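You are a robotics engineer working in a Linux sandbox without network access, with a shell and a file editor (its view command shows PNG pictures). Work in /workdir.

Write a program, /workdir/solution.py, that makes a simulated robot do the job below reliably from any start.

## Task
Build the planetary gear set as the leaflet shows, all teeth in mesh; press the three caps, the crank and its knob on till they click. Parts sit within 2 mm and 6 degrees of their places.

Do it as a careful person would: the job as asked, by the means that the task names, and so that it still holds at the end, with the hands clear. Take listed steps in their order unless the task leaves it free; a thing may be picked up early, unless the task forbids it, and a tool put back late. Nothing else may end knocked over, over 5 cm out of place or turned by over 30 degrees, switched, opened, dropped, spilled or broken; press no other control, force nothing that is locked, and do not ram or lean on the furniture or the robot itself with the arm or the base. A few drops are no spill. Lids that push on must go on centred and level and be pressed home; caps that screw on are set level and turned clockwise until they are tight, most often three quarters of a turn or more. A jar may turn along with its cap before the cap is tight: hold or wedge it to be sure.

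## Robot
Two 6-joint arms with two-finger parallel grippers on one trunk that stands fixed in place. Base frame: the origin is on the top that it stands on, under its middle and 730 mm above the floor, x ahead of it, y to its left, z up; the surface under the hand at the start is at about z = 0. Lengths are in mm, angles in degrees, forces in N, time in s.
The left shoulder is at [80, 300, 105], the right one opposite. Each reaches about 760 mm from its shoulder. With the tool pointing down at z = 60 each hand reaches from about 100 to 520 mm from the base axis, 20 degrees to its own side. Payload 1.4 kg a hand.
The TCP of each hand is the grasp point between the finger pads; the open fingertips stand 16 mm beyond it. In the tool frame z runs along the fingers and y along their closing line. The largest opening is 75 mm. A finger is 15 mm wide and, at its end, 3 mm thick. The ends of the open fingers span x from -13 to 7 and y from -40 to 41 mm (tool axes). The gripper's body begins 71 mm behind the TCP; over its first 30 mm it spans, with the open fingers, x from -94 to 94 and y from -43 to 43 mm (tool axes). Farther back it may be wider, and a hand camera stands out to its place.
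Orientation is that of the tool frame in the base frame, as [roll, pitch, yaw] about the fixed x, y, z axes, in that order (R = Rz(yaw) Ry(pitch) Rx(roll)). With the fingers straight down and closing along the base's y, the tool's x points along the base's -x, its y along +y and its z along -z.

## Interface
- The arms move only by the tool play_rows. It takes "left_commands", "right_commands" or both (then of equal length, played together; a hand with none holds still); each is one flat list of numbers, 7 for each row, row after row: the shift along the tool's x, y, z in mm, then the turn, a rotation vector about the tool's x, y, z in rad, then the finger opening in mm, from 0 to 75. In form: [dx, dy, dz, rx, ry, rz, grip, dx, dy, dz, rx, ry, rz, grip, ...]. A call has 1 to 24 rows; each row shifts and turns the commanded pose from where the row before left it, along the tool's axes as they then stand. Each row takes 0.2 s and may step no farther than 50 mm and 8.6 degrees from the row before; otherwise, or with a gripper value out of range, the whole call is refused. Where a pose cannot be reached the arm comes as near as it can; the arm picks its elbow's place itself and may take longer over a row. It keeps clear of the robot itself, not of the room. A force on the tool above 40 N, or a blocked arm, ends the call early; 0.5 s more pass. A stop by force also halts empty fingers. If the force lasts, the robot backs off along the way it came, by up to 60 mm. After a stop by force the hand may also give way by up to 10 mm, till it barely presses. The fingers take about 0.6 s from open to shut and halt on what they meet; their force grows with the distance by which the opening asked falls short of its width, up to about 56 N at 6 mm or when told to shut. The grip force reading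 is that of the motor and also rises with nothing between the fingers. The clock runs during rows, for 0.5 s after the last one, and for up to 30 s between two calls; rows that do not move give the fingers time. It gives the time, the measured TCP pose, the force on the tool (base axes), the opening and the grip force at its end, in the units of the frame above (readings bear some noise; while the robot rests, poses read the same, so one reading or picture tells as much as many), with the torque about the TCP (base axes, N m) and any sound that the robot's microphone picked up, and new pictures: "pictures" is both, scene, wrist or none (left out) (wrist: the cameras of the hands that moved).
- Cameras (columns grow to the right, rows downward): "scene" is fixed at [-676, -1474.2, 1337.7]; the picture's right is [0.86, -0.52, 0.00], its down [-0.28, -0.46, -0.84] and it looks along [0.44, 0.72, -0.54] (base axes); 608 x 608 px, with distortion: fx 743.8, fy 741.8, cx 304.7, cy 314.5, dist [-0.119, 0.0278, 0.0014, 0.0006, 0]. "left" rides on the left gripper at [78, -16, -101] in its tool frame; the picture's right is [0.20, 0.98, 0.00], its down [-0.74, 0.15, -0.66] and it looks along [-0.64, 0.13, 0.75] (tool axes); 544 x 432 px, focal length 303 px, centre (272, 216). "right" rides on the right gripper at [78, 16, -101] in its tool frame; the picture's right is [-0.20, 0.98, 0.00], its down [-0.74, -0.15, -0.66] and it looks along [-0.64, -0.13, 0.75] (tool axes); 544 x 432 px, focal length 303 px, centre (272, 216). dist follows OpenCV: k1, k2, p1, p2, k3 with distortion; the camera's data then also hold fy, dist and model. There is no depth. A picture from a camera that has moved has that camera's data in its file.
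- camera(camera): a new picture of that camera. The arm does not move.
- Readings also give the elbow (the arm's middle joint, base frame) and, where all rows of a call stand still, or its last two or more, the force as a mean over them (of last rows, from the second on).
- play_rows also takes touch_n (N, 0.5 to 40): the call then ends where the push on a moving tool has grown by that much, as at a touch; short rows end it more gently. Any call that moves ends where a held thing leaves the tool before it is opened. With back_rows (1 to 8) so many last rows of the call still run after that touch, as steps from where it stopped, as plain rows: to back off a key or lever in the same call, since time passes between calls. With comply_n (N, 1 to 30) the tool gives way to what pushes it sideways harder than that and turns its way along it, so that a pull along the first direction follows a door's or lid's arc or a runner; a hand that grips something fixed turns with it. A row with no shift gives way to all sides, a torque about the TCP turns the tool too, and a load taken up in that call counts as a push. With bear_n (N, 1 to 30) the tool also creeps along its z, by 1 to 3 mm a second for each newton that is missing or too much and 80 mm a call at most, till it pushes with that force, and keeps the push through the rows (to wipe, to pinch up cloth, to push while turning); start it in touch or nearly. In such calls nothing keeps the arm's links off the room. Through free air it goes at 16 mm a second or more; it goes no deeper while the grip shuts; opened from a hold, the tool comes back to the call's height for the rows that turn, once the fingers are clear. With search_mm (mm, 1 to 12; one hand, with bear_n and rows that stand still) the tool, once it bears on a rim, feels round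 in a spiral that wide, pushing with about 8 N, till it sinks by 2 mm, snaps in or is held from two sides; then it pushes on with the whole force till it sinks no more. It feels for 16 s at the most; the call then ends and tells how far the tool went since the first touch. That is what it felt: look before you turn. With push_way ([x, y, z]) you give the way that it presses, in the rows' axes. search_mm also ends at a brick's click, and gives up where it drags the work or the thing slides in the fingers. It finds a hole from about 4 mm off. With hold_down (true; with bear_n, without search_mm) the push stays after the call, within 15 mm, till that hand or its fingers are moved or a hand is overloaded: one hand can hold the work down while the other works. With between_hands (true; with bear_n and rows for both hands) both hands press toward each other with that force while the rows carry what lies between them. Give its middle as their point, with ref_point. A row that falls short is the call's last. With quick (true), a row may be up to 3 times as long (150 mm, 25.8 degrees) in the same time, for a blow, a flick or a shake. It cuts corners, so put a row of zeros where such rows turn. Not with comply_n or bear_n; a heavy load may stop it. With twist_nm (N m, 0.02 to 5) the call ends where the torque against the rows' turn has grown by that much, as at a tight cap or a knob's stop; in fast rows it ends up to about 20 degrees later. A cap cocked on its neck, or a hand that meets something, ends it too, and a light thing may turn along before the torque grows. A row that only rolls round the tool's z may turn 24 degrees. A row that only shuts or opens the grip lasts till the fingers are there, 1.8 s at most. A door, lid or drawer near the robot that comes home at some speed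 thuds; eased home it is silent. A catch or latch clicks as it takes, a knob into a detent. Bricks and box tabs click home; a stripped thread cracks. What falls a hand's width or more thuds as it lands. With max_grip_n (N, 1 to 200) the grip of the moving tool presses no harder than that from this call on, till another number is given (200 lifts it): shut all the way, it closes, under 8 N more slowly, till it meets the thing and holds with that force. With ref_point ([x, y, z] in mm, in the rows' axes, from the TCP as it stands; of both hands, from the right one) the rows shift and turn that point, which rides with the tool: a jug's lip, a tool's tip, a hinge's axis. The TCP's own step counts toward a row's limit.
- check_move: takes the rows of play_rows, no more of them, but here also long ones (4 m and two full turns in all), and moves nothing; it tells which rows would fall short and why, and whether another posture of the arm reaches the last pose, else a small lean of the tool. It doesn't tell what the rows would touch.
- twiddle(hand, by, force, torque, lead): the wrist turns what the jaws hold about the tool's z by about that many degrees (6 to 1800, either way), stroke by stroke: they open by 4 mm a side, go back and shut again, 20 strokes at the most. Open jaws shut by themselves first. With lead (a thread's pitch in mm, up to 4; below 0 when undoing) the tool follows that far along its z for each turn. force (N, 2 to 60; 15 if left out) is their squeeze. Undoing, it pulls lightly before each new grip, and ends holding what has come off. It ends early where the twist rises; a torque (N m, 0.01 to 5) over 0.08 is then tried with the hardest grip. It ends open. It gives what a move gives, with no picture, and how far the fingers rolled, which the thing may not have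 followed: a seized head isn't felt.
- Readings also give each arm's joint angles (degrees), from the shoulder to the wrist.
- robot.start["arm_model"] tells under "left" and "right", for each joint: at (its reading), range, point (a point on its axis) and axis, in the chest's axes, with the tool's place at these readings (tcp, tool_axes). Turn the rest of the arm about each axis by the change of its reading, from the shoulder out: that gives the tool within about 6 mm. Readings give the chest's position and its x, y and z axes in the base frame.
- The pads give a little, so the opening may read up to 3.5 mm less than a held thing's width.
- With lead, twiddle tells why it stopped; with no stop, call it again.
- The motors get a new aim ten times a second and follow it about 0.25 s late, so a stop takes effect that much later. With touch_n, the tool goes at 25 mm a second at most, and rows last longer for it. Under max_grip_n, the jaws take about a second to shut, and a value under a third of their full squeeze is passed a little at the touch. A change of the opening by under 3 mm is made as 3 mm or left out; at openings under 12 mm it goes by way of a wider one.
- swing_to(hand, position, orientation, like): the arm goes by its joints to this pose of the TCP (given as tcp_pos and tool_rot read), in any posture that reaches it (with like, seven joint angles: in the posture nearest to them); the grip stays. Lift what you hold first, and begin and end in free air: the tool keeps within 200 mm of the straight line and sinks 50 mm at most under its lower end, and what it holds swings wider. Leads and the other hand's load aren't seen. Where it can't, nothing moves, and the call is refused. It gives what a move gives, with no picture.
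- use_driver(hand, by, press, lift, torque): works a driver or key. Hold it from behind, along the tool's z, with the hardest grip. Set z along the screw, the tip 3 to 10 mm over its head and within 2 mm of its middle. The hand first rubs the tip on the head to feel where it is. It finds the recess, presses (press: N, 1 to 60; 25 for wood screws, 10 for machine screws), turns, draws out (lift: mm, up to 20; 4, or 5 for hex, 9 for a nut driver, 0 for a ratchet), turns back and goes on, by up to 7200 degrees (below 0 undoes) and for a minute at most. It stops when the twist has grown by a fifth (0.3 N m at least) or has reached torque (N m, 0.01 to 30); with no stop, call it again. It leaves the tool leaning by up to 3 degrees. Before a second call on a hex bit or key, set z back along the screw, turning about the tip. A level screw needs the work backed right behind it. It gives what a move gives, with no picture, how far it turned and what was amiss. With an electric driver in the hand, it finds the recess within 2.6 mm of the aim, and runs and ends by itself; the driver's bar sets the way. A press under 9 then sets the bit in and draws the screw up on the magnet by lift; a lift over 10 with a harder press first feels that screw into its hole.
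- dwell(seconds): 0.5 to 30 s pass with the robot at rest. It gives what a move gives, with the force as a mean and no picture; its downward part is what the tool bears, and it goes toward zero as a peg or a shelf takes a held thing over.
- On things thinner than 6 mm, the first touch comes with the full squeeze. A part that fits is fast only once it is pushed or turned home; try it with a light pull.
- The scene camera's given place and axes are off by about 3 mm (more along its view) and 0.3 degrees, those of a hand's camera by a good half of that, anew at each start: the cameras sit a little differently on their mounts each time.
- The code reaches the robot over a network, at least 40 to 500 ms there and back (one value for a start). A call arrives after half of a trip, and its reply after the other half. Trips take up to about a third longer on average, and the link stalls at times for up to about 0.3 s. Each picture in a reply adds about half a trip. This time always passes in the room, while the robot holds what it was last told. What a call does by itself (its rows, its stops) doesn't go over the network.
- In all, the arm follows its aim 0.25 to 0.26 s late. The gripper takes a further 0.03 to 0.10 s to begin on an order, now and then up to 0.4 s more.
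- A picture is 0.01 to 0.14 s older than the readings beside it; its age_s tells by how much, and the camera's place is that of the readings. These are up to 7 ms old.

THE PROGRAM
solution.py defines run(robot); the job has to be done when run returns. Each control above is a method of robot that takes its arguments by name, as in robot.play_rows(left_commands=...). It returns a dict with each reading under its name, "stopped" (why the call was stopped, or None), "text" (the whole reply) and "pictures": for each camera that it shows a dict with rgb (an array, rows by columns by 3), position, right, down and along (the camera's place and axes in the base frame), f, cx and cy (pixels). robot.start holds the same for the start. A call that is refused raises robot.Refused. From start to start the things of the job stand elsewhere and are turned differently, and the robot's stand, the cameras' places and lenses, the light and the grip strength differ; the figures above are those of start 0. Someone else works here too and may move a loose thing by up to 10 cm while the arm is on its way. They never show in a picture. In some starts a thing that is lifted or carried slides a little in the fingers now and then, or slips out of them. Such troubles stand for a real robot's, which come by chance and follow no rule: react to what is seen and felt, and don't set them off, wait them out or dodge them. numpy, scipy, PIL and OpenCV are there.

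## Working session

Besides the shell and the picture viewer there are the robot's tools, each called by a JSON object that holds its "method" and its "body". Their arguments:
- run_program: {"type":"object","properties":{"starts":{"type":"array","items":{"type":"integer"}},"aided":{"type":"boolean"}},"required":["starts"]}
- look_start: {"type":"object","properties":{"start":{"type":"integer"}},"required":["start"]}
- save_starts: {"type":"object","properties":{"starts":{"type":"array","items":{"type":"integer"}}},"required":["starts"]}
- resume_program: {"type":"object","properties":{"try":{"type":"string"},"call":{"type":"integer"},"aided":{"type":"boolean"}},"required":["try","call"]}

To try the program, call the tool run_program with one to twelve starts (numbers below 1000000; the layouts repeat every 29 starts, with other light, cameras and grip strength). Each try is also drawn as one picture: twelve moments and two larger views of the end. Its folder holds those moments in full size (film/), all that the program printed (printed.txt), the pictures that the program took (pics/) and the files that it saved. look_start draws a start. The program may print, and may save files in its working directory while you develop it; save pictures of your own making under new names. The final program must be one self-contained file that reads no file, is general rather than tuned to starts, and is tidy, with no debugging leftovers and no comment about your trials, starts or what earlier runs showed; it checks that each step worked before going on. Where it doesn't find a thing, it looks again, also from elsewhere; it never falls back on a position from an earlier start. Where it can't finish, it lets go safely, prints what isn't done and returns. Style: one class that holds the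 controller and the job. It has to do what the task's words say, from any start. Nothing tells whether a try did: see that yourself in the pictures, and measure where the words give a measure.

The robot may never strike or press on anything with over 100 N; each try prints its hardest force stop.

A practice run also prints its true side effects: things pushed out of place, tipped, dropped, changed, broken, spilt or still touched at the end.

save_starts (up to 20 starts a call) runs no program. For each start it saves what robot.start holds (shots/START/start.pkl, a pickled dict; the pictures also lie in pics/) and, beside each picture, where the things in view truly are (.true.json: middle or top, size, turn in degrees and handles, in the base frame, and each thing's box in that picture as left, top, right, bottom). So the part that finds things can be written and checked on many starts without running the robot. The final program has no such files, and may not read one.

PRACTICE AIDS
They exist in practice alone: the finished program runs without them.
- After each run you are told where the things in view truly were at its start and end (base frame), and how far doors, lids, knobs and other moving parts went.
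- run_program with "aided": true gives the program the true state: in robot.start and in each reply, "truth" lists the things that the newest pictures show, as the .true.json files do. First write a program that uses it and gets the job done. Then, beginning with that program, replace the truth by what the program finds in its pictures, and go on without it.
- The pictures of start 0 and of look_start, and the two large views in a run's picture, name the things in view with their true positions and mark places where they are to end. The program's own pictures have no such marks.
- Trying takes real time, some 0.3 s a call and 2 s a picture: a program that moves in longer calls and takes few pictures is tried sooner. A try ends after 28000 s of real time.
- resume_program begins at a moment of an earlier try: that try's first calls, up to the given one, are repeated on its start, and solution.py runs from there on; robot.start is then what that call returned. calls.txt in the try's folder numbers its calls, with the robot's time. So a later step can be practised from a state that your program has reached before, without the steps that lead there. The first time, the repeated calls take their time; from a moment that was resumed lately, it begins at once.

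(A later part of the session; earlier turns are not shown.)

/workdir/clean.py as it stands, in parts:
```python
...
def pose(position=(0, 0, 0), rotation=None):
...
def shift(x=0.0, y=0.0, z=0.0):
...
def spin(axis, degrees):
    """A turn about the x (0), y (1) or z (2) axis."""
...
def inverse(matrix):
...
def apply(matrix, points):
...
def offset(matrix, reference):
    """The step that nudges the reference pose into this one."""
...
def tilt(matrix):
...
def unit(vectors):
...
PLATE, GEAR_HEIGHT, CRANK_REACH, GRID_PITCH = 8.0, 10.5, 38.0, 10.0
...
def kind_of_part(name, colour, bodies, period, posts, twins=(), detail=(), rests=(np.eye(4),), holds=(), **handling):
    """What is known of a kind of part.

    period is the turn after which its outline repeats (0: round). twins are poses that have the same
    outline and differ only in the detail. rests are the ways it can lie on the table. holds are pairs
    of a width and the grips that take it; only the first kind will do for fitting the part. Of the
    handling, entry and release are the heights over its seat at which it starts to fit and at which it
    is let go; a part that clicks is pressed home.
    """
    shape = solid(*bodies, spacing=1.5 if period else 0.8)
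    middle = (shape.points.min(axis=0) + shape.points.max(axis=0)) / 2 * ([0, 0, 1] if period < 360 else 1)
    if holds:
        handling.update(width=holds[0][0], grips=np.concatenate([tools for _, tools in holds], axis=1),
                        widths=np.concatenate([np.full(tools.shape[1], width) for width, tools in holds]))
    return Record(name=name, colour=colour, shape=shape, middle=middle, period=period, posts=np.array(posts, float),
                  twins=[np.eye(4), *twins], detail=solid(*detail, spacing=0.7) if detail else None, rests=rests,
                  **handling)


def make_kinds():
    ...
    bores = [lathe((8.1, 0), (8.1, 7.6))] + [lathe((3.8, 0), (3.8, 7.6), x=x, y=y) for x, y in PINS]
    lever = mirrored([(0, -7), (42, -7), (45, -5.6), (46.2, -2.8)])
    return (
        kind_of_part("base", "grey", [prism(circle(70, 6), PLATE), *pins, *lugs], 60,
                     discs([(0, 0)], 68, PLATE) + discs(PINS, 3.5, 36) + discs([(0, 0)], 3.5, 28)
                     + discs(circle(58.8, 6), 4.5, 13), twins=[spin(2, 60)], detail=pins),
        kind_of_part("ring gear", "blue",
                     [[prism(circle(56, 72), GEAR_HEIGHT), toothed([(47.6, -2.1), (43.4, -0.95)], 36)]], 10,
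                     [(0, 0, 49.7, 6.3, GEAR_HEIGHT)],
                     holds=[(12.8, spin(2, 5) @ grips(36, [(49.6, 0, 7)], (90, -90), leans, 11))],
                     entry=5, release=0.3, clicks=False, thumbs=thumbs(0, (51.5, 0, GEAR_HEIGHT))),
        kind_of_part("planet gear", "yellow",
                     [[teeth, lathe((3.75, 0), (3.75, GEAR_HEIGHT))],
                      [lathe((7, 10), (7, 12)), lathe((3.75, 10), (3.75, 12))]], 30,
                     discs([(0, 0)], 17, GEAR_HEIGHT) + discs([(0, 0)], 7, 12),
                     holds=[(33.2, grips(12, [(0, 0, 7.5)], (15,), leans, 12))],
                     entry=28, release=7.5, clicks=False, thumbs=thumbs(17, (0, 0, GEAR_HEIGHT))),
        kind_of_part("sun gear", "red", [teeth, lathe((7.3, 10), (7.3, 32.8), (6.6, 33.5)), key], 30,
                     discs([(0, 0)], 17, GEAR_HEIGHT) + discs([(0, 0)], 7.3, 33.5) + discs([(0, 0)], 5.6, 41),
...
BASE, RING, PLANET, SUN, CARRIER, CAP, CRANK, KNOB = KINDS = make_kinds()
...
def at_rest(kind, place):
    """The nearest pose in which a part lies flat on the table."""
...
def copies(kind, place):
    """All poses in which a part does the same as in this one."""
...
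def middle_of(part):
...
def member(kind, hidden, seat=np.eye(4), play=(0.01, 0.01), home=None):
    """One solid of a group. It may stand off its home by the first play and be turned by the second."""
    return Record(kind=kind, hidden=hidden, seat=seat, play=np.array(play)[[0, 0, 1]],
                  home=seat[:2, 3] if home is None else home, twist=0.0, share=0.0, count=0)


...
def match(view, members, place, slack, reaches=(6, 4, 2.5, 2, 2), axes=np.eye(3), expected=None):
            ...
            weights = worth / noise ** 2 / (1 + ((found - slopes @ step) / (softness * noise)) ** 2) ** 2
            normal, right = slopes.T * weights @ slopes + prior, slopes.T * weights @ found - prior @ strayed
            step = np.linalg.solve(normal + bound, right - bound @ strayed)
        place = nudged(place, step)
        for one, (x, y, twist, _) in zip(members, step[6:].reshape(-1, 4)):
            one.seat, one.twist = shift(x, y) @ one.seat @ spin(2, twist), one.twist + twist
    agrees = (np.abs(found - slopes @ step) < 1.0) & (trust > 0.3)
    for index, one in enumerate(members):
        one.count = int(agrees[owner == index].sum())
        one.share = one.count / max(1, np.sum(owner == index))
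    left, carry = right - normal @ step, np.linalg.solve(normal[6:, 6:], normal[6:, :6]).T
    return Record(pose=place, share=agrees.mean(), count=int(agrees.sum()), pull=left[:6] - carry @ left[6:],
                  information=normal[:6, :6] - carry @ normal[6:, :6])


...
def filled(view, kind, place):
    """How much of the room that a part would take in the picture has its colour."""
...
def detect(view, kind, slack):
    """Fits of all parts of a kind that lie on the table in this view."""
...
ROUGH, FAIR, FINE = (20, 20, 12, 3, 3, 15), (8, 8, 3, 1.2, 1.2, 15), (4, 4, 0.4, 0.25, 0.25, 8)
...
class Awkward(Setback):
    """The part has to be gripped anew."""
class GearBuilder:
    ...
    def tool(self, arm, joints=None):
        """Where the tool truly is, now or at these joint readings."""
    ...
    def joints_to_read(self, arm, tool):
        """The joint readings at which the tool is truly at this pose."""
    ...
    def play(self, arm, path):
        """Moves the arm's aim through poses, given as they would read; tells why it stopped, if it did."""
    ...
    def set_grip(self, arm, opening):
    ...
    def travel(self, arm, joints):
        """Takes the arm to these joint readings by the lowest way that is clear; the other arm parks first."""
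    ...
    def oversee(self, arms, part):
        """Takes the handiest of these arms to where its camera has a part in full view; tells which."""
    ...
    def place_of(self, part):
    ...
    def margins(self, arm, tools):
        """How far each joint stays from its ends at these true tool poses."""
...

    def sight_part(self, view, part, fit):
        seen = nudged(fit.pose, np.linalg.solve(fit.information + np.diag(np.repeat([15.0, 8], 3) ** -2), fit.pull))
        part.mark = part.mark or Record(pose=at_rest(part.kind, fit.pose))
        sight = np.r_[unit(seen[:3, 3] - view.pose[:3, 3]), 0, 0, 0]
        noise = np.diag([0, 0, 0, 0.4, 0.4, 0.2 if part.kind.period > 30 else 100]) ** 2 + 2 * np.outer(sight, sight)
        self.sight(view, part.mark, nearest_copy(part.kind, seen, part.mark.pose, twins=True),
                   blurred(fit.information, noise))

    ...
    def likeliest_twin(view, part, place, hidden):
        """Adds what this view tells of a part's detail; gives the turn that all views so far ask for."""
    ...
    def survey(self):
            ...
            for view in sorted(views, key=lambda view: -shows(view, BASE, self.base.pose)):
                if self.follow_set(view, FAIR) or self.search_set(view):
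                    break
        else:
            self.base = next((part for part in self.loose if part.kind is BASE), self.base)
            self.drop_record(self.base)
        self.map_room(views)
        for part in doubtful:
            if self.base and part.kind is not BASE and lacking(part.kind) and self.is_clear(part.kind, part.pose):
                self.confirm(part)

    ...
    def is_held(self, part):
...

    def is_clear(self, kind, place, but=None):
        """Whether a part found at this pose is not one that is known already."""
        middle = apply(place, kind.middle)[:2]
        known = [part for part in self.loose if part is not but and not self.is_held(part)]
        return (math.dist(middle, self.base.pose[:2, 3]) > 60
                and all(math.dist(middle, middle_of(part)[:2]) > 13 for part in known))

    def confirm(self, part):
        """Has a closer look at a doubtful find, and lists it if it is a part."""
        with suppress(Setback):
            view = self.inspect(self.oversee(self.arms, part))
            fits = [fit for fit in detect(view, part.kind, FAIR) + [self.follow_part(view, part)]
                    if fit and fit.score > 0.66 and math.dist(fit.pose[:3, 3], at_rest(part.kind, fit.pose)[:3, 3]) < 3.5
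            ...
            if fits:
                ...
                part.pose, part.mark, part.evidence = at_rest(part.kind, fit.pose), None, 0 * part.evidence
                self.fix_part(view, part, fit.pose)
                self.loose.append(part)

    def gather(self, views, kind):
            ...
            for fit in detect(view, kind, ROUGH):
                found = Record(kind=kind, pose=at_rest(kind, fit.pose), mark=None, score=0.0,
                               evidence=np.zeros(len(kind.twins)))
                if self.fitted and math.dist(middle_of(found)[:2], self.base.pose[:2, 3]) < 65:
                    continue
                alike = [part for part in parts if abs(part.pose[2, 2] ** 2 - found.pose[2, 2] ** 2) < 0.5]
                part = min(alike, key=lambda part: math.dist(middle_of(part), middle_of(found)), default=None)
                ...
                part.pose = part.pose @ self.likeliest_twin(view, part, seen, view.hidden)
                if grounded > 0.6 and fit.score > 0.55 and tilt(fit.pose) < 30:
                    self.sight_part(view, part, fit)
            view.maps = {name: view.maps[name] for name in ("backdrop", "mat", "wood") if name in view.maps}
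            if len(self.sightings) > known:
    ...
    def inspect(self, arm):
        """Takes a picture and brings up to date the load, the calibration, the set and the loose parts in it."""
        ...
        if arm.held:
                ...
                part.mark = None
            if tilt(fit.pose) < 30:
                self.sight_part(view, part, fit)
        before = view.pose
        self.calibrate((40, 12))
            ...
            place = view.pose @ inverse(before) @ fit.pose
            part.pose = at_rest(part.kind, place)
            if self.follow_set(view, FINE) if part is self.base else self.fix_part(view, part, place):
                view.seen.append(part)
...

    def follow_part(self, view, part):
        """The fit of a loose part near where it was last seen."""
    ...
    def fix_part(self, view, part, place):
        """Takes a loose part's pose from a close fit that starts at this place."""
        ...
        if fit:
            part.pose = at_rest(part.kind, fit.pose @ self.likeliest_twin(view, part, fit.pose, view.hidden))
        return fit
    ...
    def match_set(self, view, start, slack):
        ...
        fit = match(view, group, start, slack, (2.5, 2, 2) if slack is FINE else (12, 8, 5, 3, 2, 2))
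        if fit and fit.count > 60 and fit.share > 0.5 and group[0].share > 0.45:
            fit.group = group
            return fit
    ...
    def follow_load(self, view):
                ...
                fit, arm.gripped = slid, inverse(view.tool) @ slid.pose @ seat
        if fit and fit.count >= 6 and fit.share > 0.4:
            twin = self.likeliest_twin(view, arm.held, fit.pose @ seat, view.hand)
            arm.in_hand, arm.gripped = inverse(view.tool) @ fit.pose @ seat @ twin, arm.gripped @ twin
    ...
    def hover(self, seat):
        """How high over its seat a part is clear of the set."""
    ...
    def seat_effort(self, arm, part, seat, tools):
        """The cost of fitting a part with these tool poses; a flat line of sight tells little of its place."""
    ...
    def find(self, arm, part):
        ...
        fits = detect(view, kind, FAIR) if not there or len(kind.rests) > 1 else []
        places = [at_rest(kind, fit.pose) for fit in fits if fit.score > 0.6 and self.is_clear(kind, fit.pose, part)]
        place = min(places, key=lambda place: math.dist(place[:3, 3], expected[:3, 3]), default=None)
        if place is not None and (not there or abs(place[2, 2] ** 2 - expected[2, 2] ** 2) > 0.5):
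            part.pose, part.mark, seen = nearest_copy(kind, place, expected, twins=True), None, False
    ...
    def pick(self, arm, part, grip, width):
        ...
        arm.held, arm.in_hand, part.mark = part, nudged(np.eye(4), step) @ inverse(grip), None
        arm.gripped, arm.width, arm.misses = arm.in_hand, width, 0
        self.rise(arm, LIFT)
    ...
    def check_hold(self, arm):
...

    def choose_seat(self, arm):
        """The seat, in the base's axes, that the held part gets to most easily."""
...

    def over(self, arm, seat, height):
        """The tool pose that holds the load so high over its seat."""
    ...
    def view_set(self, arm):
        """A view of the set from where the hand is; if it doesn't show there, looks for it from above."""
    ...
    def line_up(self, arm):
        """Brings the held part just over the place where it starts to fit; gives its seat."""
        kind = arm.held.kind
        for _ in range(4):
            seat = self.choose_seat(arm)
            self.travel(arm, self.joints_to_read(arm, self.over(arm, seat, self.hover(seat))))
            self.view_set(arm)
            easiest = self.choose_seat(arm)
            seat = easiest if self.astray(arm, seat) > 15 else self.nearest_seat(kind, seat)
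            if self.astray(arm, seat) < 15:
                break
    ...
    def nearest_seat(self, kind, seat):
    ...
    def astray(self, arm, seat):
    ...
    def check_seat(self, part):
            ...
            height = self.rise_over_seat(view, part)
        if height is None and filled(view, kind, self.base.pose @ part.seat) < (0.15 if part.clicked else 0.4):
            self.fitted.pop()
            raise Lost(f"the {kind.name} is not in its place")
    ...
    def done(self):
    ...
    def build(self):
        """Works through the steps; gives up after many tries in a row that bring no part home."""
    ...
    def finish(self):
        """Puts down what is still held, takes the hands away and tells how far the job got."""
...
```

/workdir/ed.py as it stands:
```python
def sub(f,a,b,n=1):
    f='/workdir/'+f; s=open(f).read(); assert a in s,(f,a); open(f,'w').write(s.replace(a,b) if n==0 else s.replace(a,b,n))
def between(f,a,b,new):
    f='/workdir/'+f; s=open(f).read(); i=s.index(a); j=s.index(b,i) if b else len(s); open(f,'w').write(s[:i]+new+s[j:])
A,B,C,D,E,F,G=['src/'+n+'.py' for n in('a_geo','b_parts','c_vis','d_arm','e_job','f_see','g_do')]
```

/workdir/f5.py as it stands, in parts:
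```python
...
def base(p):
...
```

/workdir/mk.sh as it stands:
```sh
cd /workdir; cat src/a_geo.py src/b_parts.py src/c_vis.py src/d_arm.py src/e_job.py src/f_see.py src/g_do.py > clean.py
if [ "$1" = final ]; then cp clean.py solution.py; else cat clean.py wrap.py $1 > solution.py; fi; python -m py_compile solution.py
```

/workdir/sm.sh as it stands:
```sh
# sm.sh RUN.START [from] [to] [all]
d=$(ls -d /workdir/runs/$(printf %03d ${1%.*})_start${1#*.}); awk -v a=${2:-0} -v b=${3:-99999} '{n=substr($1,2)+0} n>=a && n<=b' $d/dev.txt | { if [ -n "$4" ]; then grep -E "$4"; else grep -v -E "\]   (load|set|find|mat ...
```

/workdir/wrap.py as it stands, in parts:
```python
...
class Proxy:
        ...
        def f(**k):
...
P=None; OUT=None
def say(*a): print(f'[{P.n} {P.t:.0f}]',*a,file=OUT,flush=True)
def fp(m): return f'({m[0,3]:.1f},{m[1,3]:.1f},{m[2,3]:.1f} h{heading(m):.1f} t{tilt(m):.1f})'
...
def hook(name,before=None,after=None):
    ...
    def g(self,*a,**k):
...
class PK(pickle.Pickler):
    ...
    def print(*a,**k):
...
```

```bash
cd /workdir && cat > e8.py <<'E'
exec(open('ed.py').read())
sub(B,'''10,
                     [(0, 0, 49.7, 6.3, GEAR_HEIGHT)],
''','''10,
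                     [(0, 0, 49.7, 6.3, GEAR_HEIGHT)], rests=(np.eye(4), shift(z=15) @ spin(1, 15)),
''')
sub(B,"rests are the ways it can lie on the table.","rests are the ways it is likely to lie.")
sub(F,'''    def is_clear(self, kind, place, but=None):
        """Whether a part found at this pose is not one that is known already."""
        middle = apply(place, kind.middle)[:2]
        known = [part for part in self.loose if part is not but and not self.is_held(part)]
        return (math.dist(middle, self.base.pose[:2, 3]) > 60
                and all(math.dist(middle, middle_of(part)[:2]) > 13 for part in known))
''','''    def is_new(self, kind, place, but=None):
        """Whether a part found at this pose is not one that is known already."""
        known = [part for part in self.loose if part is not but and not self.is_held(part)]
        known += [part for part in self.fitted if part.kind is kind]
        return all(math.dist(apply(place, kind.middle)[:2], apply(self.place_of(part), part.kind.middle)[:2]) > 13
                   for part in known)

    def is_propped(self, kind, place):
        """Whether a loose part that is seen at this pose has fallen on the base."""
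        if not self.base or kind is BASE:
            return False
        seen, flat = (apply(own, kind.shape.points) for own in (place, at_rest(kind, place)))
        return (np.hypot(*(seen - self.base.pose[:3, 3])[:, :2].T).min() < 66
                and seen[:, 2].max() > flat[:, 2].max() + 4)

    def lie(self, kind, place):
        """How a loose part lies that is seen at this pose."""
        return place if self.is_propped(kind, place) else at_rest(kind, place)
''')
sub(F,'self.is_clear(','self.is_new(',0); sub(G,'self.is_clear(','self.is_new(',0)
between(F,'            fits = [fit for fit in detect(view, part.kind, FAIR) + [self.follow_part','                self.fix_part(view, part, fit.pose)','''            fits = [fit for fit in detect(view, kind, FAIR) + [self.follow_part(view, part)]
                    if fit and fit.score > 0.66 and self.is_new(kind, fit.pose)
                    and math.dist(fit.pose[:3, 3], self.lie(kind, fit.pose)[:3, 3]) < 3.5]
            if fits:
                fit = max(fits, key=lambda fit: fit.score)
                part.pose, part.mark, part.evidence = self.lie(kind, fit.pose), None, 0 * part.evidence
''')
sub(F,"            view = self.inspect(self.oversee(self.arms, part))\n","            kind, view = part.kind, self.inspect(self.oversee(self.arms, part))\n")
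sub(F,'''                found = Record(kind=kind, pose=at_rest(kind, fit.pose), mark=None, score=0.0,
                               evidence=np.zeros(len(kind.twins)))
                if self.fitted and math.dist(middle_of(found)[:2], self.base.pose[:2, 3]) < 65:
                    continue
''','''                found = Record(kind=kind, pose=self.lie(kind, fit.pose), mark=None, score=0.0,
                               evidence=np.zeros(len(kind.twins)))
                if self.fitted and not self.is_new(kind, found.pose):
                    continue
''')
sub(F,"if grounded > 0.6 and fit.score > 0.55 and tilt(fit.pose) < 30:","if grounded > 0.6 and fit.score > 0.55:")
sub(F,'''            if tilt(fit.pose) < 30:
                self.sight_part(view, part, fit)
''','''            self.sight_part(view, part, fit)
''')
sub(F,'''    def sight_part(self, view, part, fit):
''','''    def sight_part(self, view, part, fit):
        if tilt(fit.pose) > 30 or self.is_propped(part.kind, fit.pose):
            return
''')
sub(F,"            part.pose = at_rest(part.kind, place)\n","            part.pose = self.lie(part.kind, place)\n")
sub(F,"part.pose = at_rest(part.kind, fit.pose @ self.likeliest_twin(","part.pose = self.lie(part.kind, fit.pose @ self.likeliest_twin(")
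sub(G,"places = [at_rest(kind, fit.pose) for fit in fits","places = [self.lie(kind, fit.pose) for fit in fits")
sub(G,"if place is not None and (not there or abs","if place is not None and (not seen or abs")
# the set is judged by the parts that are known to be home
sub(F,'''        if fit and fit.count > 60 and fit.share > 0.5 and group[0].share > 0.45:
''','''        home = group[:1 + self.done()]
        agreeing, total = sum(one.count for one in home), sum(one.total for one in home)
        if fit and fit.count > 60 and agreeing > total / 2 and group[0].share > 0.45:
''')
sub(C,"twist=0.0, share=0.0, count=0)","twist=0.0, share=0.0, count=0, total=0)")
sub(C,'''        one.count = int(agrees[owner == index].sum())
        one.share = one.count / max(1, np.sum(owner == index))
''','''        one.count, one.total = int(agrees[owner == index].sum()), int(np.sum(owner == index))
        one.share = one.count / max(1, one.total)
''')
sub(G,'''        if height is None and filled(view, kind, self.base.pose @ part.seat) < (0.15 if part.clicked else 0.4):
''','''        absent = height is None and filled(view, kind, self.base.pose @ part.seat) < (0.15 if part.clicked else 0.4)
        if absent or (kind is RING or kind is CARRIER) and (height is None or height > 1.6 and part.presses >= 3):
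''')
# a load that does not show where it should be is gripped anew
sub(F,'''        if fit and fit.count >= 6 and fit.share > 0.4:
''','''        arm.load_seen = fit and fit.count >= 6 and fit.share > 0.4
        if arm.load_seen:
''')
between(G,'    def choose_seat(self, arm):','    def over(self','''    def choose_seat(self, arm, former=None):
        """The seat, in the base's axes, that the held part gets to most easily; the former one is favoured."""
        kind = arm.held.kind
        seats = np.concatenate([copies(kind, seat) for seat in self.seats(kind)])
        costs = self.seat_effort(arm, arm.held, seats[0], self.base.pose @ seats @ inverse(arm.in_hand))
        if costs.min() == np.inf or arm.width != kind.width or kind.period and not arm.load_seen:
            raise Awkward(f"the {kind.name} cannot be fitted as it is held")
        if former is not None:
            costs[np.argmin([np.linalg.norm(offset(seat, former)) for seat in seats])] -= 5
        return seats[np.argmin(costs)]

''')
sub(G,'''        kind = arm.held.kind
        for _ in range(4):
            seat = self.choose_seat(arm)
            self.travel(arm, self.joints_to_read(arm, self.over(arm, seat, self.hover(seat))))
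            self.view_set(arm)
            easiest = self.choose_seat(arm)
            seat = easiest if self.astray(arm, seat) > 15 else self.nearest_seat(kind, seat)
''','''        kind, seat = arm.held.kind, self.choose_seat(arm)
        for _ in range(4):
            self.travel(arm, self.joints_to_read(arm, self.over(arm, seat, self.hover(seat))))
            self.view_set(arm)
            seat = self.choose_seat(arm, seat)
''')
sub(G,"arm.gripped, arm.width, arm.misses = arm.in_hand, width, 0","arm.gripped, arm.width, arm.load_seen, arm.misses = arm.in_hand, width, False, 0")
E
python e8.py && sh mk.sh x_drop.py && grep -n "cannot be fitted\|Awkward" src/*.py | cut -c1-140; for r in 34.3 34.5 34.6; do W=150 sh sm.sh $r 130 230 "DROP|>>|PLAN|load|find|OVERSEE" | head -14; done
```

```text
src/e_job.py:29:class Awkward(Setback):
src/g_do.py:189:            raise Awkward(f"the {kind.name} cannot be fitted as it is held")
src/g_do.py:296:            raise (Setback if arm.misses < 2 else Awkward)(f"the {kind.name} did not go on")
src/g_do.py:429:            except Awkward:
[132 209] PLAN ring (411.1,104.1 h5.3) left (427,151,18 yaw-20 pitch-0) 
[135 246]   find (411.6,103.8 h5.6) moved 0.6 
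[141 251]   find (411.5,103.8 h6.3) moved 0.4 
[146] >> Setback: something is in the way of the left hand.
[146 257] PLAN ring (411.5,103.8 h6.3) left (448,137,18 yaw-49 pitch-0) 
[149 260]   find (412.4,102.9 h8.5) moved 1.8 
[154 265]   find (413.3,103.8 h8.8) moved 1.3 
[158 270]   find (413.8,103.9 h9.0) moved 0.5 
[168 285]   load [ 0.32  0.39 -3.5   2.08 -2.89 -3.49] 0.93/414 SLID 
[172 295]   load [ 0.03  0.06 -0.16 -0.3   0.08 -0.16] 0.91/409  
[180] >> Setback: the ring cannot be fitted as it is held.
[180 304] PLAN ring (321.0,239.6 h9.2) left (369,253,18 yaw-76 pitch-0) 
[183 307]   find (321.2,239.5 h9.1) moved 0.2 
[189 313]   find (321.4,240.2 h9.4) moved 0.7 
[138 255] PLAN ring (398.7,56.8 h4.2) left (362,90,18 yaw-131 pitch-0) 
[142 295]   find (394.0,56.4 h4.1) moved 4.7 
[149 303]   find (394.0,56.6 h4.1) moved 0.2 
[152 307]   find (393.7,57.0 h3.6) moved 0.6 
[156 312]   load [ 0.52 -0.1  -4.34 -1.78 -5.96  4.91] 0.97/364 SLID 
[159 319]   load [ 0.03 -0.    0.16  0.72 -0.06 -0.01] 0.97/360  
[168] >> Setback: the ring cannot be fitted as it is held.
[168 331] PLAN ring (400.7,239.9 h13.6) left (355,259,18 yaw-111 pitch-0) 
[171 334]   find (400.6,240.6 h13.7) moved 0.7 
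[177 341]   find (400.7,240.0 h13.6) moved 0.6 
[183 348]   find (400.6,239.1 h13.4) moved 0.9 
[187 354]   load [ 0.09 -0.02 -0.14  0.47  0.01 -0.37] 0.96/371  
[191 363]   load [-0.08 -0.01  0.07  0.02  0.14 -0.19] 0.97/379  
[212] >> ENOUGH 1
[132 254]   find (395.4,16.9 h2.7) moved 1.9 
[138 260]   find (394.5,16.6 h3.2) moved 1.0 
[142 265]   find (394.6,17.0 h3.1) moved 0.4 
[146 270]   load [ 1.9   0.33 -6.06  0.81  7.43 -5.42] 0.97/403 SLID 
[149 277]   load [-0.02  0.02  0.01 -0.21 -0.08 -0.03] 0.97/406  
[155] >> Setback: the ring cannot be fitted as it is held.
[155 285] PLAN ring (360.6,239.2 h3.0) left (410,245,18 yaw98 pitch-0) 
[158 291]   find (359.4,239.7 h3.0) moved 1.3 
[162 295]   find (359.5,239.5 h3.0) moved 0.2 
[165 298]   find (359.4,239.9 h3.1) moved 0.4 
[169 303]   load [ 0.13 -0.02 -0.14  0.17 -0.15  1.16] 0.96/370  
[174 318]   load [ 0.01 -0.01 -0.09  0.09  0.05  0.1 ] 0.97/377  
[202] >> ENOUGH 1
[204] >> Not done:, planet gear, planet gear, sun gear, planet carrier, pin cap, pin cap, pin cap, crank, crank knob.
```

```bash
cd /workdir && sed -i 's/^CASES=.*/CASES=[(RING,d,50) for d in (25,40,12,64,84,108)]/' x_drop.py && rm -f /tmp/dropcount && sh mk.sh x_drop.py
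```

```text
(no output)
```

{"method": "run_program", "body": {"starts": [1,2,4,7,8,9]}}

```text
start 1: the program ran to its end; ended at 308 s after 176 calls; force stops 0; side effects: none; picture: runs/035_start1/film.png
truly, at the start (base frame, mm): gear base middle [360.0, 40.0, 18.0], turned -90.0 degrees; ring gear middle [332.0, 255.0, 6.0], turned -102.0 degrees; planet gear middle [328.0, -229.0, 6.0], turned 12.0 degrees; planet gear middle [340.0, 139.0, 6.0], turned 7.0 degrees; planet gear middle [188.0, 4.0, 6.0], turned -13.0 degrees; sun gear middle [307.0, -119.0, 21.0], turned -71.0 degrees; planet carrier middle [131.0, 134.0, 4.0], turned 128.0 degrees; pin cap middle [257.0, 89.0, 6.0], turned 140.0 degrees; pin cap middle [231.0, 198.0, 6.0], turned -76.0 degrees; pin cap middle [263.0, -266.0, 6.0], turned -4.0 degrees; crank arm middle [245.0, -165.0, 9.0], turned -93.0 degrees; crank knob middle [245.0, 46.0, 7.0], turned -134.0 degrees; square stem middle [435.0, -330.0, 60.0], turned -90.0 degrees; vise head middle [340.0, -305.0, 23.0], turned -98.0 degrees; brass sleeve middle [350.0, -375.0, 18.0], turned -82.0 degrees; rotary crank middle [267.0, -319.0, 12.0], turned -80.0 degrees
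truly, at the end (base frame, mm): gear base middle [355.0, 36.0, 18.0], turned -94.0 degrees; ring gear middle [355.0, 36.0, 15.0], turned -164.0 degrees; planet gear middle [328.0, -229.0, 6.0], turned 12.0 degrees; planet gear middle [340.0, 139.0, 6.0], turned 7.0 degrees; planet gear middle [188.0, 4.0, 6.0], turned -13.0 degrees; planet carrier middle [131.0, 134.0, 4.0], turned 128.0 degrees; pin cap middle [257.0, 89.0, 6.0], turned 140.0 degrees; pin cap middle [231.0, 198.0, 6.0], turned -76.0 degrees; pin cap middle [263.0, -266.0, 6.0], turned -4.0 degrees; crank knob middle [245.0, 46.0, 7.0], turned -134.0 degrees; knurled nut middle [270.0, -400.0, 7.0], turned 90.0 degrees; brass sleeve middle [350.0, -375.0, 18.0], turned -82.0 degrees; rotary crank middle [267.0, -319.0, 12.0], turned -80.0 degrees; vise head middle [340.0, -305.0, 23.0], turned -98.0 degrees; jaw shaft middle [255.0, -530.0, 24.0], turned 90.0 degrees; square stem middle [435.0, -330.0, 60.0], turned -90.0 degrees
DROP ring gear 84
Setback: the ring gear slipped out of the fingers.
ENOUGH 1
Not done: planet gear, planet gear, planet gear, sun gear, planet carrier, pin cap, pin cap, pin cap, crank, crank knob.

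start 2: the program ran to its end; ended at 303 s after 178 calls; force stops 0; side effects: none; picture: runs/035_start2/film.png
truly, at the start (base frame, mm): gear base middle [347.0, 20.0, 18.0], turned -78.0 degrees; ring gear middle [286.0, 312.0, 6.0], turned 173.0 degrees; planet gear middle [242.0, -140.0, 6.0], turned 16.0 degrees; planet gear middle [198.0, -224.0, 6.0], turned 141.0 degrees; planet gear middle [466.0, -20.0, 6.0], turned 94.0 degrees; sun gear middle [217.0, -26.0, 21.0], turned -22.0 degrees; planet carrier middle [128.0, 89.0, 4.0], turned -49.0 degrees; pin cap middle [392.0, 188.0, 6.0], turned -83.0 degrees; pin cap middle [374.0, -168.0, 6.0], turned -97.0 degrees; pin cap middle [447.0, -265.0, 6.0], turned 141.0 degrees; crank arm middle [217.0, 76.0, 9.0], turned 88.0 degrees; crank knob middle [373.0, -257.0, 7.0], turned -93.0 degrees; square stem middle [435.0, -330.0, 60.0], turned -90.0 degrees; vise head middle [340.0, -305.0, 23.0], turned -98.0 degrees; brass sleeve middle [350.0, -375.0, 18.0], turned -82.0 degrees; rotary crank middle [267.0, -319.0, 12.0], turned -80.0 degrees
truly, at the end (base frame, mm): gear base middle [347.0, 19.0, 18.0], turned -77.0 degrees; ring gear middle [347.0, 19.0, 15.0], turned -26.0 degrees; planet gear middle [242.0, -140.0, 6.0], turned 16.0 degrees; planet gear middle [198.0, -224.0, 6.0], turned 141.0 degrees; planet gear middle [466.0, -20.0, 6.0], turned 94.0 degrees; sun gear middle [217.0, -26.0, 21.0], turned -22.0 degrees; planet carrier middle [128.0, 89.0, 4.0], turned -49.0 degrees; pin cap middle [392.0, 188.0, 6.0], turned -83.0 degrees; pin cap middle [374.0, -168.0, 6.0], turned -97.0 degrees; pin cap middle [447.0, -265.0, 6.0], turned 141.0 degrees; crank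 arm middle [217.0, 76.0, 9.0], turned 88.0 degrees; crank knob middle [373.0, -257.0, 7.0], turned -93.0 degrees; knurled nut middle [270.0, -400.0, 7.0], turned 90.0 degrees; brass sleeve middle [350.0, -375.0, 18.0], turned -82.0 degrees; rotary crank middle [267.0, -319.0, 12.0], turned -80.0 degrees; jaw shaft middle [255.0, -530.0, 24.0], turned 90.0 degrees
DROP ring gear 108
Setback: the ring gear slipped out of the fingers.
ENOUGH 1
Not done: planet gear, planet gear, planet gear, sun gear, planet carrier, pin cap, pin cap, pin cap, crank, crank knob.

start 4: the program ran to its end; ended at 395 s after 194 calls; force stops 0; side effects: none; picture: runs/035_start4/film.png
truly, at the start (base frame, mm): gear base middle [398.0, 31.0, 18.0], turned -86.0 degrees; ring gear middle [426.0, 194.0, 6.0], turned -173.0 degrees; planet gear middle [187.0, 105.0, 6.0], turned 34.0 degrees; planet gear middle [110.0, -22.0, 6.0], turned 169.0 degrees; planet gear middle [548.0, -210.0, 6.0], turned 17.0 degrees; planet carrier middle [541.0, 325.0, 4.0], turned -23.0 degrees; pin cap middle [514.0, -69.0, 6.0], turned -117.0 degrees; pin cap middle [280.0, 37.0, 6.0], turned 134.0 degrees; pin cap middle [218.0, -22.0, 6.0], turned 146.0 degrees; crank arm middle [299.0, -135.0, 9.0], turned 124.0 degrees; crank knob middle [454.0, -63.0, 7.0], turned -57.0 degrees; vise head middle [390.0, -305.0, 23.0], turned -98.0 degrees; square stem middle [485.0, -330.0, 60.0], turned -90.0 degrees; brass sleeve middle [400.0, -375.0, 18.0], turned -82.0 degrees; rotary crank middle [317.0, -319.0, 12.0], turned -80.0 degrees; knurled nut middle [320.0, -400.0, 7.0], turned 90.0 degrees
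truly, at the end (base frame, mm): gear base middle [399.0, 30.0, 18.0], turned -87.0 degrees; ring gear middle [399.0, 31.0, 15.0], turned 174.0 degrees; planet gear middle [187.0, 105.0, 6.0], turned 34.0 degrees; planet gear middle [110.0, -22.0, 6.0], turned 169.0 degrees; planet gear middle [548.0, -210.0, 6.0], turned 17.0 degrees; planet carrier middle [541.0, 325.0, 4.0], turned -23.0 degrees; pin cap middle [514.0, -69.0, 6.0], turned -117.0 degrees; pin cap middle [280.0, 37.0, 6.0], turned 134.0 degrees; pin cap middle [218.0, -22.0, 6.0], turned 146.0 degrees; crank arm middle [299.0, -135.0, 9.0], turned 124.0 degrees; crank knob middle [454.0, -63.0, 7.0], turned -57.0 degrees; knurled nut middle [320.0, -400.0, 7.0], turned 90.0 degrees; rotary crank middle [317.0, -319.0, 12.0], turned -80.0 degrees; jaw shaft middle [305.0, -530.0, 24.0], turned 90.0 degrees; brass sleeve middle [400.0, -375.0, 18.0], turned -82.0 degrees; vise head middle [390.0, -305.0, 23.0], turned -98.0 degrees
DROP ring gear 12
Setback: the ring gear slipped out of the fingers.
ENOUGH 1
Not done: planet gear, planet gear, planet gear, sun gear, planet carrier, pin cap, pin cap, pin cap, crank, crank knob.

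start 7: the program ran to its end; ended at 313 s after 184 calls; force stops 0; side effects: none; picture: runs/035_start7/film.png
truly, at the start (base frame, mm): gear base middle [421.0, 206.0, 18.0], turned 1.0 degrees; ring gear middle [140.0, 46.0, 6.0], turned 82.0 degrees; planet gear middle [381.0, -53.0, 6.0], turned -88.0 degrees; planet gear middle [315.0, -227.0, 6.0], turned -170.0 degrees; planet gear middle [501.0, -264.0, 6.0], turned 4.0 degrees; sun gear middle [281.0, -31.0, 21.0], turned 178.0 degrees; planet carrier middle [239.0, 266.0, 4.0], turned 114.0 degrees; pin cap middle [424.0, -76.0, 6.0], turned -95.0 degrees; pin cap middle [359.0, -253.0, 6.0], turned 12.0 degrees; crank arm middle [222.0, -269.0, 9.0], turned -153.0 degrees; crank knob middle [239.0, -136.0, 7.0], turned 89.0 degrees; square stem middle [435.0, -380.0, 60.0], turned -90.0 degrees; vise head middle [340.0, -355.0, 23.0], turned -98.0 degrees; brass sleeve middle [350.0, -425.0, 18.0], turned -82.0 degrees; rotary crank middle [267.0, -369.0, 12.0], turned -80.0 degrees; knurled nut middle [270.0, -450.0, 7.0], turned 90.0 degrees
truly, at the end (base frame, mm): gear base middle [424.0, 208.0, 18.0], turned -1.0 degrees; ring gear middle [425.0, 208.0, 15.0], turned 9.0 degrees; planet gear middle [381.0, -53.0, 6.0], turned -88.0 degrees; planet gear middle [315.0, -227.0, 6.0], turned -170.0 degrees; planet gear middle [501.0, -264.0, 6.0], turned 4.0 degrees; sun gear middle [281.0, -31.0, 21.0], turned 178.0 degrees; planet carrier middle [239.0, 266.0, 4.0], turned 114.0 degrees; pin cap middle [424.0, -76.0, 6.0], turned -95.0 degrees; pin cap middle [359.0, -253.0, 6.0], turned 12.0 degrees; pin cap middle [387.0, -6.0, 6.0], turned 163.0 degrees;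 crank arm middle [222.0, -269.0, 9.0], turned -153.0 degrees; crank knob middle [239.0, -136.0, 7.0], turned 89.0 degrees; knurled nut middle [270.0, -450.0, 7.0], turned 90.0 degrees; rotary crank middle [267.0, -369.0, 12.0], turned -80.0 degrees; brass sleeve middle [350.0, -425.0, 18.0], turned -82.0 degrees; vise head middle [340.0, -355.0, 23.0], turned -98.0 degrees
DROP ring gear 40
Setback: the ring gear slipped out of the fingers.
Setback: the set has been moved.
ENOUGH 1
Not done: planet gear, planet gear, planet gear, sun gear, planet carrier, pin cap, pin cap, pin cap, crank, crank knob.

start 8: the program ran to its end; ended at 291 s after 172 calls; force stops 0; side effects: none; picture: runs/035_start8/film.png
truly, at the start (base frame, mm): gear base middle [359.0, 4.0, 18.0], turned -55.0 degrees; ring gear middle [414.0, 217.0, 6.0], turned -78.0 degrees; planet gear middle [220.0, -86.0, 6.0], turned 85.0 degrees; planet gear middle [199.0, -152.0, 6.0], turned 70.0 degrees; planet gear middle [201.0, -246.0, 6.0], turned 156.0 degrees; sun gear middle [318.0, -273.0, 21.0], turned 174.0 degrees; planet carrier middle [200.0, 71.0, 4.0], turned 21.0 degrees; pin cap middle [373.0, 126.0, 6.0], turned -177.0 degrees; pin cap middle [303.0, 161.0, 6.0], turned 141.0 degrees; pin cap middle [475.0, -57.0, 6.0], turned -177.0 degrees; crank arm middle [321.0, -176.0, 9.0], turned 36.0 degrees; crank knob middle [236.0, -33.0, 7.0], turned -125.0 degrees; square stem middle [435.0, -380.0, 60.0], turned -90.0 degrees; vise head middle [340.0, -355.0, 23.0], turned -98.0 degrees; brass sleeve middle [350.0, -425.0, 18.0], turned -82.0 degrees; rotary crank middle [267.0, -369.0, 12.0], turned -80.0 degrees
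truly, at the end (base frame, mm): gear base middle [359.0, 1.0, 18.0], turned -53.0 degrees; ring gear middle [359.0, 0.0, 15.0], turned -24.0 degrees; planet gear middle [220.0, -86.0, 6.0], turned 85.0 degrees; planet gear middle [199.0, -152.0, 6.0], turned 70.0 degrees; planet gear middle [201.0, -246.0, 6.0], turned 156.0 degrees; sun gear middle [318.0, -273.0, 21.0], turned 174.0 degrees; planet carrier middle [200.0, 71.0, 4.0], turned 21.0 degrees; pin cap middle [371.0, 128.0, 6.0], turned -175.0 degrees; pin cap middle [475.0, -57.0, 6.0], turned -177.0 degrees; crank arm middle [321.0, -176.0, 9.0], turned 36.0 degrees; crank knob middle [236.0, -33.0, 7.0], turned -125.0 degrees; rotary crank middle [267.0, -369.0, 12.0], turned -80.0 degrees; knurled nut middle [270.0, -450.0, 7.0], turned 90.0 degrees; brass sleeve middle [350.0, -425.0, 18.0], turned -82.0 degrees; vise head middle [340.0, -355.0, 23.0], turned -98.0 degrees; square stem middle [435.0, -380.0, 60.0], turned -90.0 degrees
DROP ring gear 64
Setback: the ring gear slipped out of the fingers.
ENOUGH 1
Not done: planet gear, planet gear, planet gear, sun gear, planet carrier, pin cap, pin cap, pin cap, crank, crank knob.

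start 9: the program ran to its end; ended at 417 s after 263 calls; force stops 0; side effects: none; picture: runs/035_start9/film.png
truly, at the start (base frame, mm): gear base middle [375.0, -14.0, 18.0], turned -89.0 degrees; ring gear middle [351.0, 212.0, 6.0], turned -169.0 degrees; planet gear middle [144.0, 3.0, 6.0], turned 125.0 degrees; planet gear middle [266.0, -37.0, 6.0], turned 85.0 degrees; planet gear middle [450.0, -194.0, 6.0], turned 168.0 degrees; sun gear middle [177.0, -163.0, 21.0], turned 131.0 degrees; planet carrier middle [127.0, 146.0, 4.0], turned -95.0 degrees; pin cap middle [142.0, -72.0, 6.0], turned 87.0 degrees; pin cap middle [439.0, 80.0, 6.0], turned 98.0 degrees; pin cap middle [374.0, -228.0, 6.0], turned -165.0 degrees; crank arm middle [263.0, -130.0, 9.0], turned 27.0 degrees; crank knob middle [252.0, 100.0, 7.0], turned 142.0 degrees; square stem middle [435.0, -380.0, 60.0], turned -90.0 degrees; vise head middle [340.0, -355.0, 23.0], turned -98.0 degrees; brass sleeve middle [350.0, -425.0, 18.0], turned -82.0 degrees; rotary crank middle [267.0, -369.0, 12.0], turned -80.0 degrees
truly, at the end (base frame, mm): gear base middle [372.0, -17.0, 18.0], turned -95.0 degrees; ring gear middle [371.0, -17.0, 15.0], turned -45.0 degrees; planet gear middle [144.0, 3.0, 6.0], turned 125.0 degrees; planet gear middle [266.0, -37.0, 6.0], turned 85.0 degrees; planet gear middle [450.0, -194.0, 6.0], turned 168.0 degrees; sun gear middle [177.0, -163.0, 21.0], turned 131.0 degrees; planet carrier middle [127.0, 146.0, 4.0], turned -95.0 degrees; pin cap middle [142.0, -72.0, 6.0], turned 87.0 degrees; pin cap middle [374.0, -228.0, 6.0], turned -165.0 degrees; crank arm middle [263.0, -130.0, 9.0], turned 27.0 degrees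; crank knob middle [252.0, 100.0, 7.0], turned 142.0 degrees; knurled nut middle [270.0, -450.0, 7.0], turned 90.0 degrees; rotary crank middle [267.0, -369.0, 12.0], turned -80.0 degrees; brass sleeve middle [350.0, -425.0, 18.0], turned -82.0 degrees; vise head middle [340.0, -355.0, 23.0], turned -98.0 degrees; square stem middle [435.0, -380.0, 60.0], turned -90.0 degrees
DROP ring gear 25
Setback: the ring gear slipped out of the fingers.
ENOUGH 1
Not done: planet gear, planet gear, planet gear, sun gear, planet carrier, pin cap, pin cap, pin cap, crank, crank knob.
```

```bash
cd /workdir && cat > x_drop.py <<'E'

# ---- dev: drop parts on purpose, to practise the recovery
import fcntl
CASES=[{1:(125,52),2:(100,52),3:(75,52)},{1:(50,52)},{4:(120,52),5:(120,60)},{4:(100,70),5:(70,65)},{6:(120,55),7:(110,65),8:(100,75)},{6:(130,50),7:(130,50),8:(130,50)},{9:(120,55),10:(120,60)},{5:(40,65),9:(70,65)}]
with open('/tmp/dropcount','a+') as f:
    fcntl.flock(f,fcntl.LOCK_EX); f.seek(0); CASE=dict(CASES[len(f.read())%len(CASES)]); f.write('x')
LAST=max(CASE)
def b_line(s,arm):
    if len(s.fitted) in CASE:
        d,h=CASE.pop(len(s.fitted)); s._dropped=P.n
        here=(s.tool(arm)@arm.in_hand)[:3,3]; way=unit((here-s.base.pose[:3,3])*[1,1,0]); to=s.base.pose[:3,3]+way*(d+25)
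        goal=shift(to[0]-here[0],to[1]-here[1],h-here[2])@s.tool(arm)
        if s.margins(arm,goal).min()<3:
            seat=s.choose_seat(arm); goal=s.over(arm,seat,0); at=(goal@arm.in_hand)[:3,3]; goal=shift(to[0]-at[0],to[1]-at[1],h-at[2])@goal
        s.travel(arm,s.joints_to_read(arm,goal))
        say('DROP',arm.held.kind.name,d,h,fp(s.tool(arm)@arm.in_hand)); print('DROP',arm.held.kind.name,d)
        arm.grip=arm.width+10; s.play(arm,[shift(*-way*k*18)@arm.aim for k in (1,2,3)]); s.set_grip(arm,0); s.check_hold(arm)
hook('line_up',b_line)
class Enough(BaseException): pass
def b_next(s):
    if s.done()>LAST or hasattr(s,'_dropped') and s.surveys>len(s.__dict__.setdefault('_ok',set()))+4: raise Enough
    if hasattr(s,'_dropped'): s._ok.add(s._dropped)
hook('next_step',b_next)
def main(g):
    try: g.build()
    except Enough: print('ENOUGH',g.done())
    g.finish()
E
rm -f /tmp/dropcount && sh mk.sh x_drop.py
```

```text
(no output)
```

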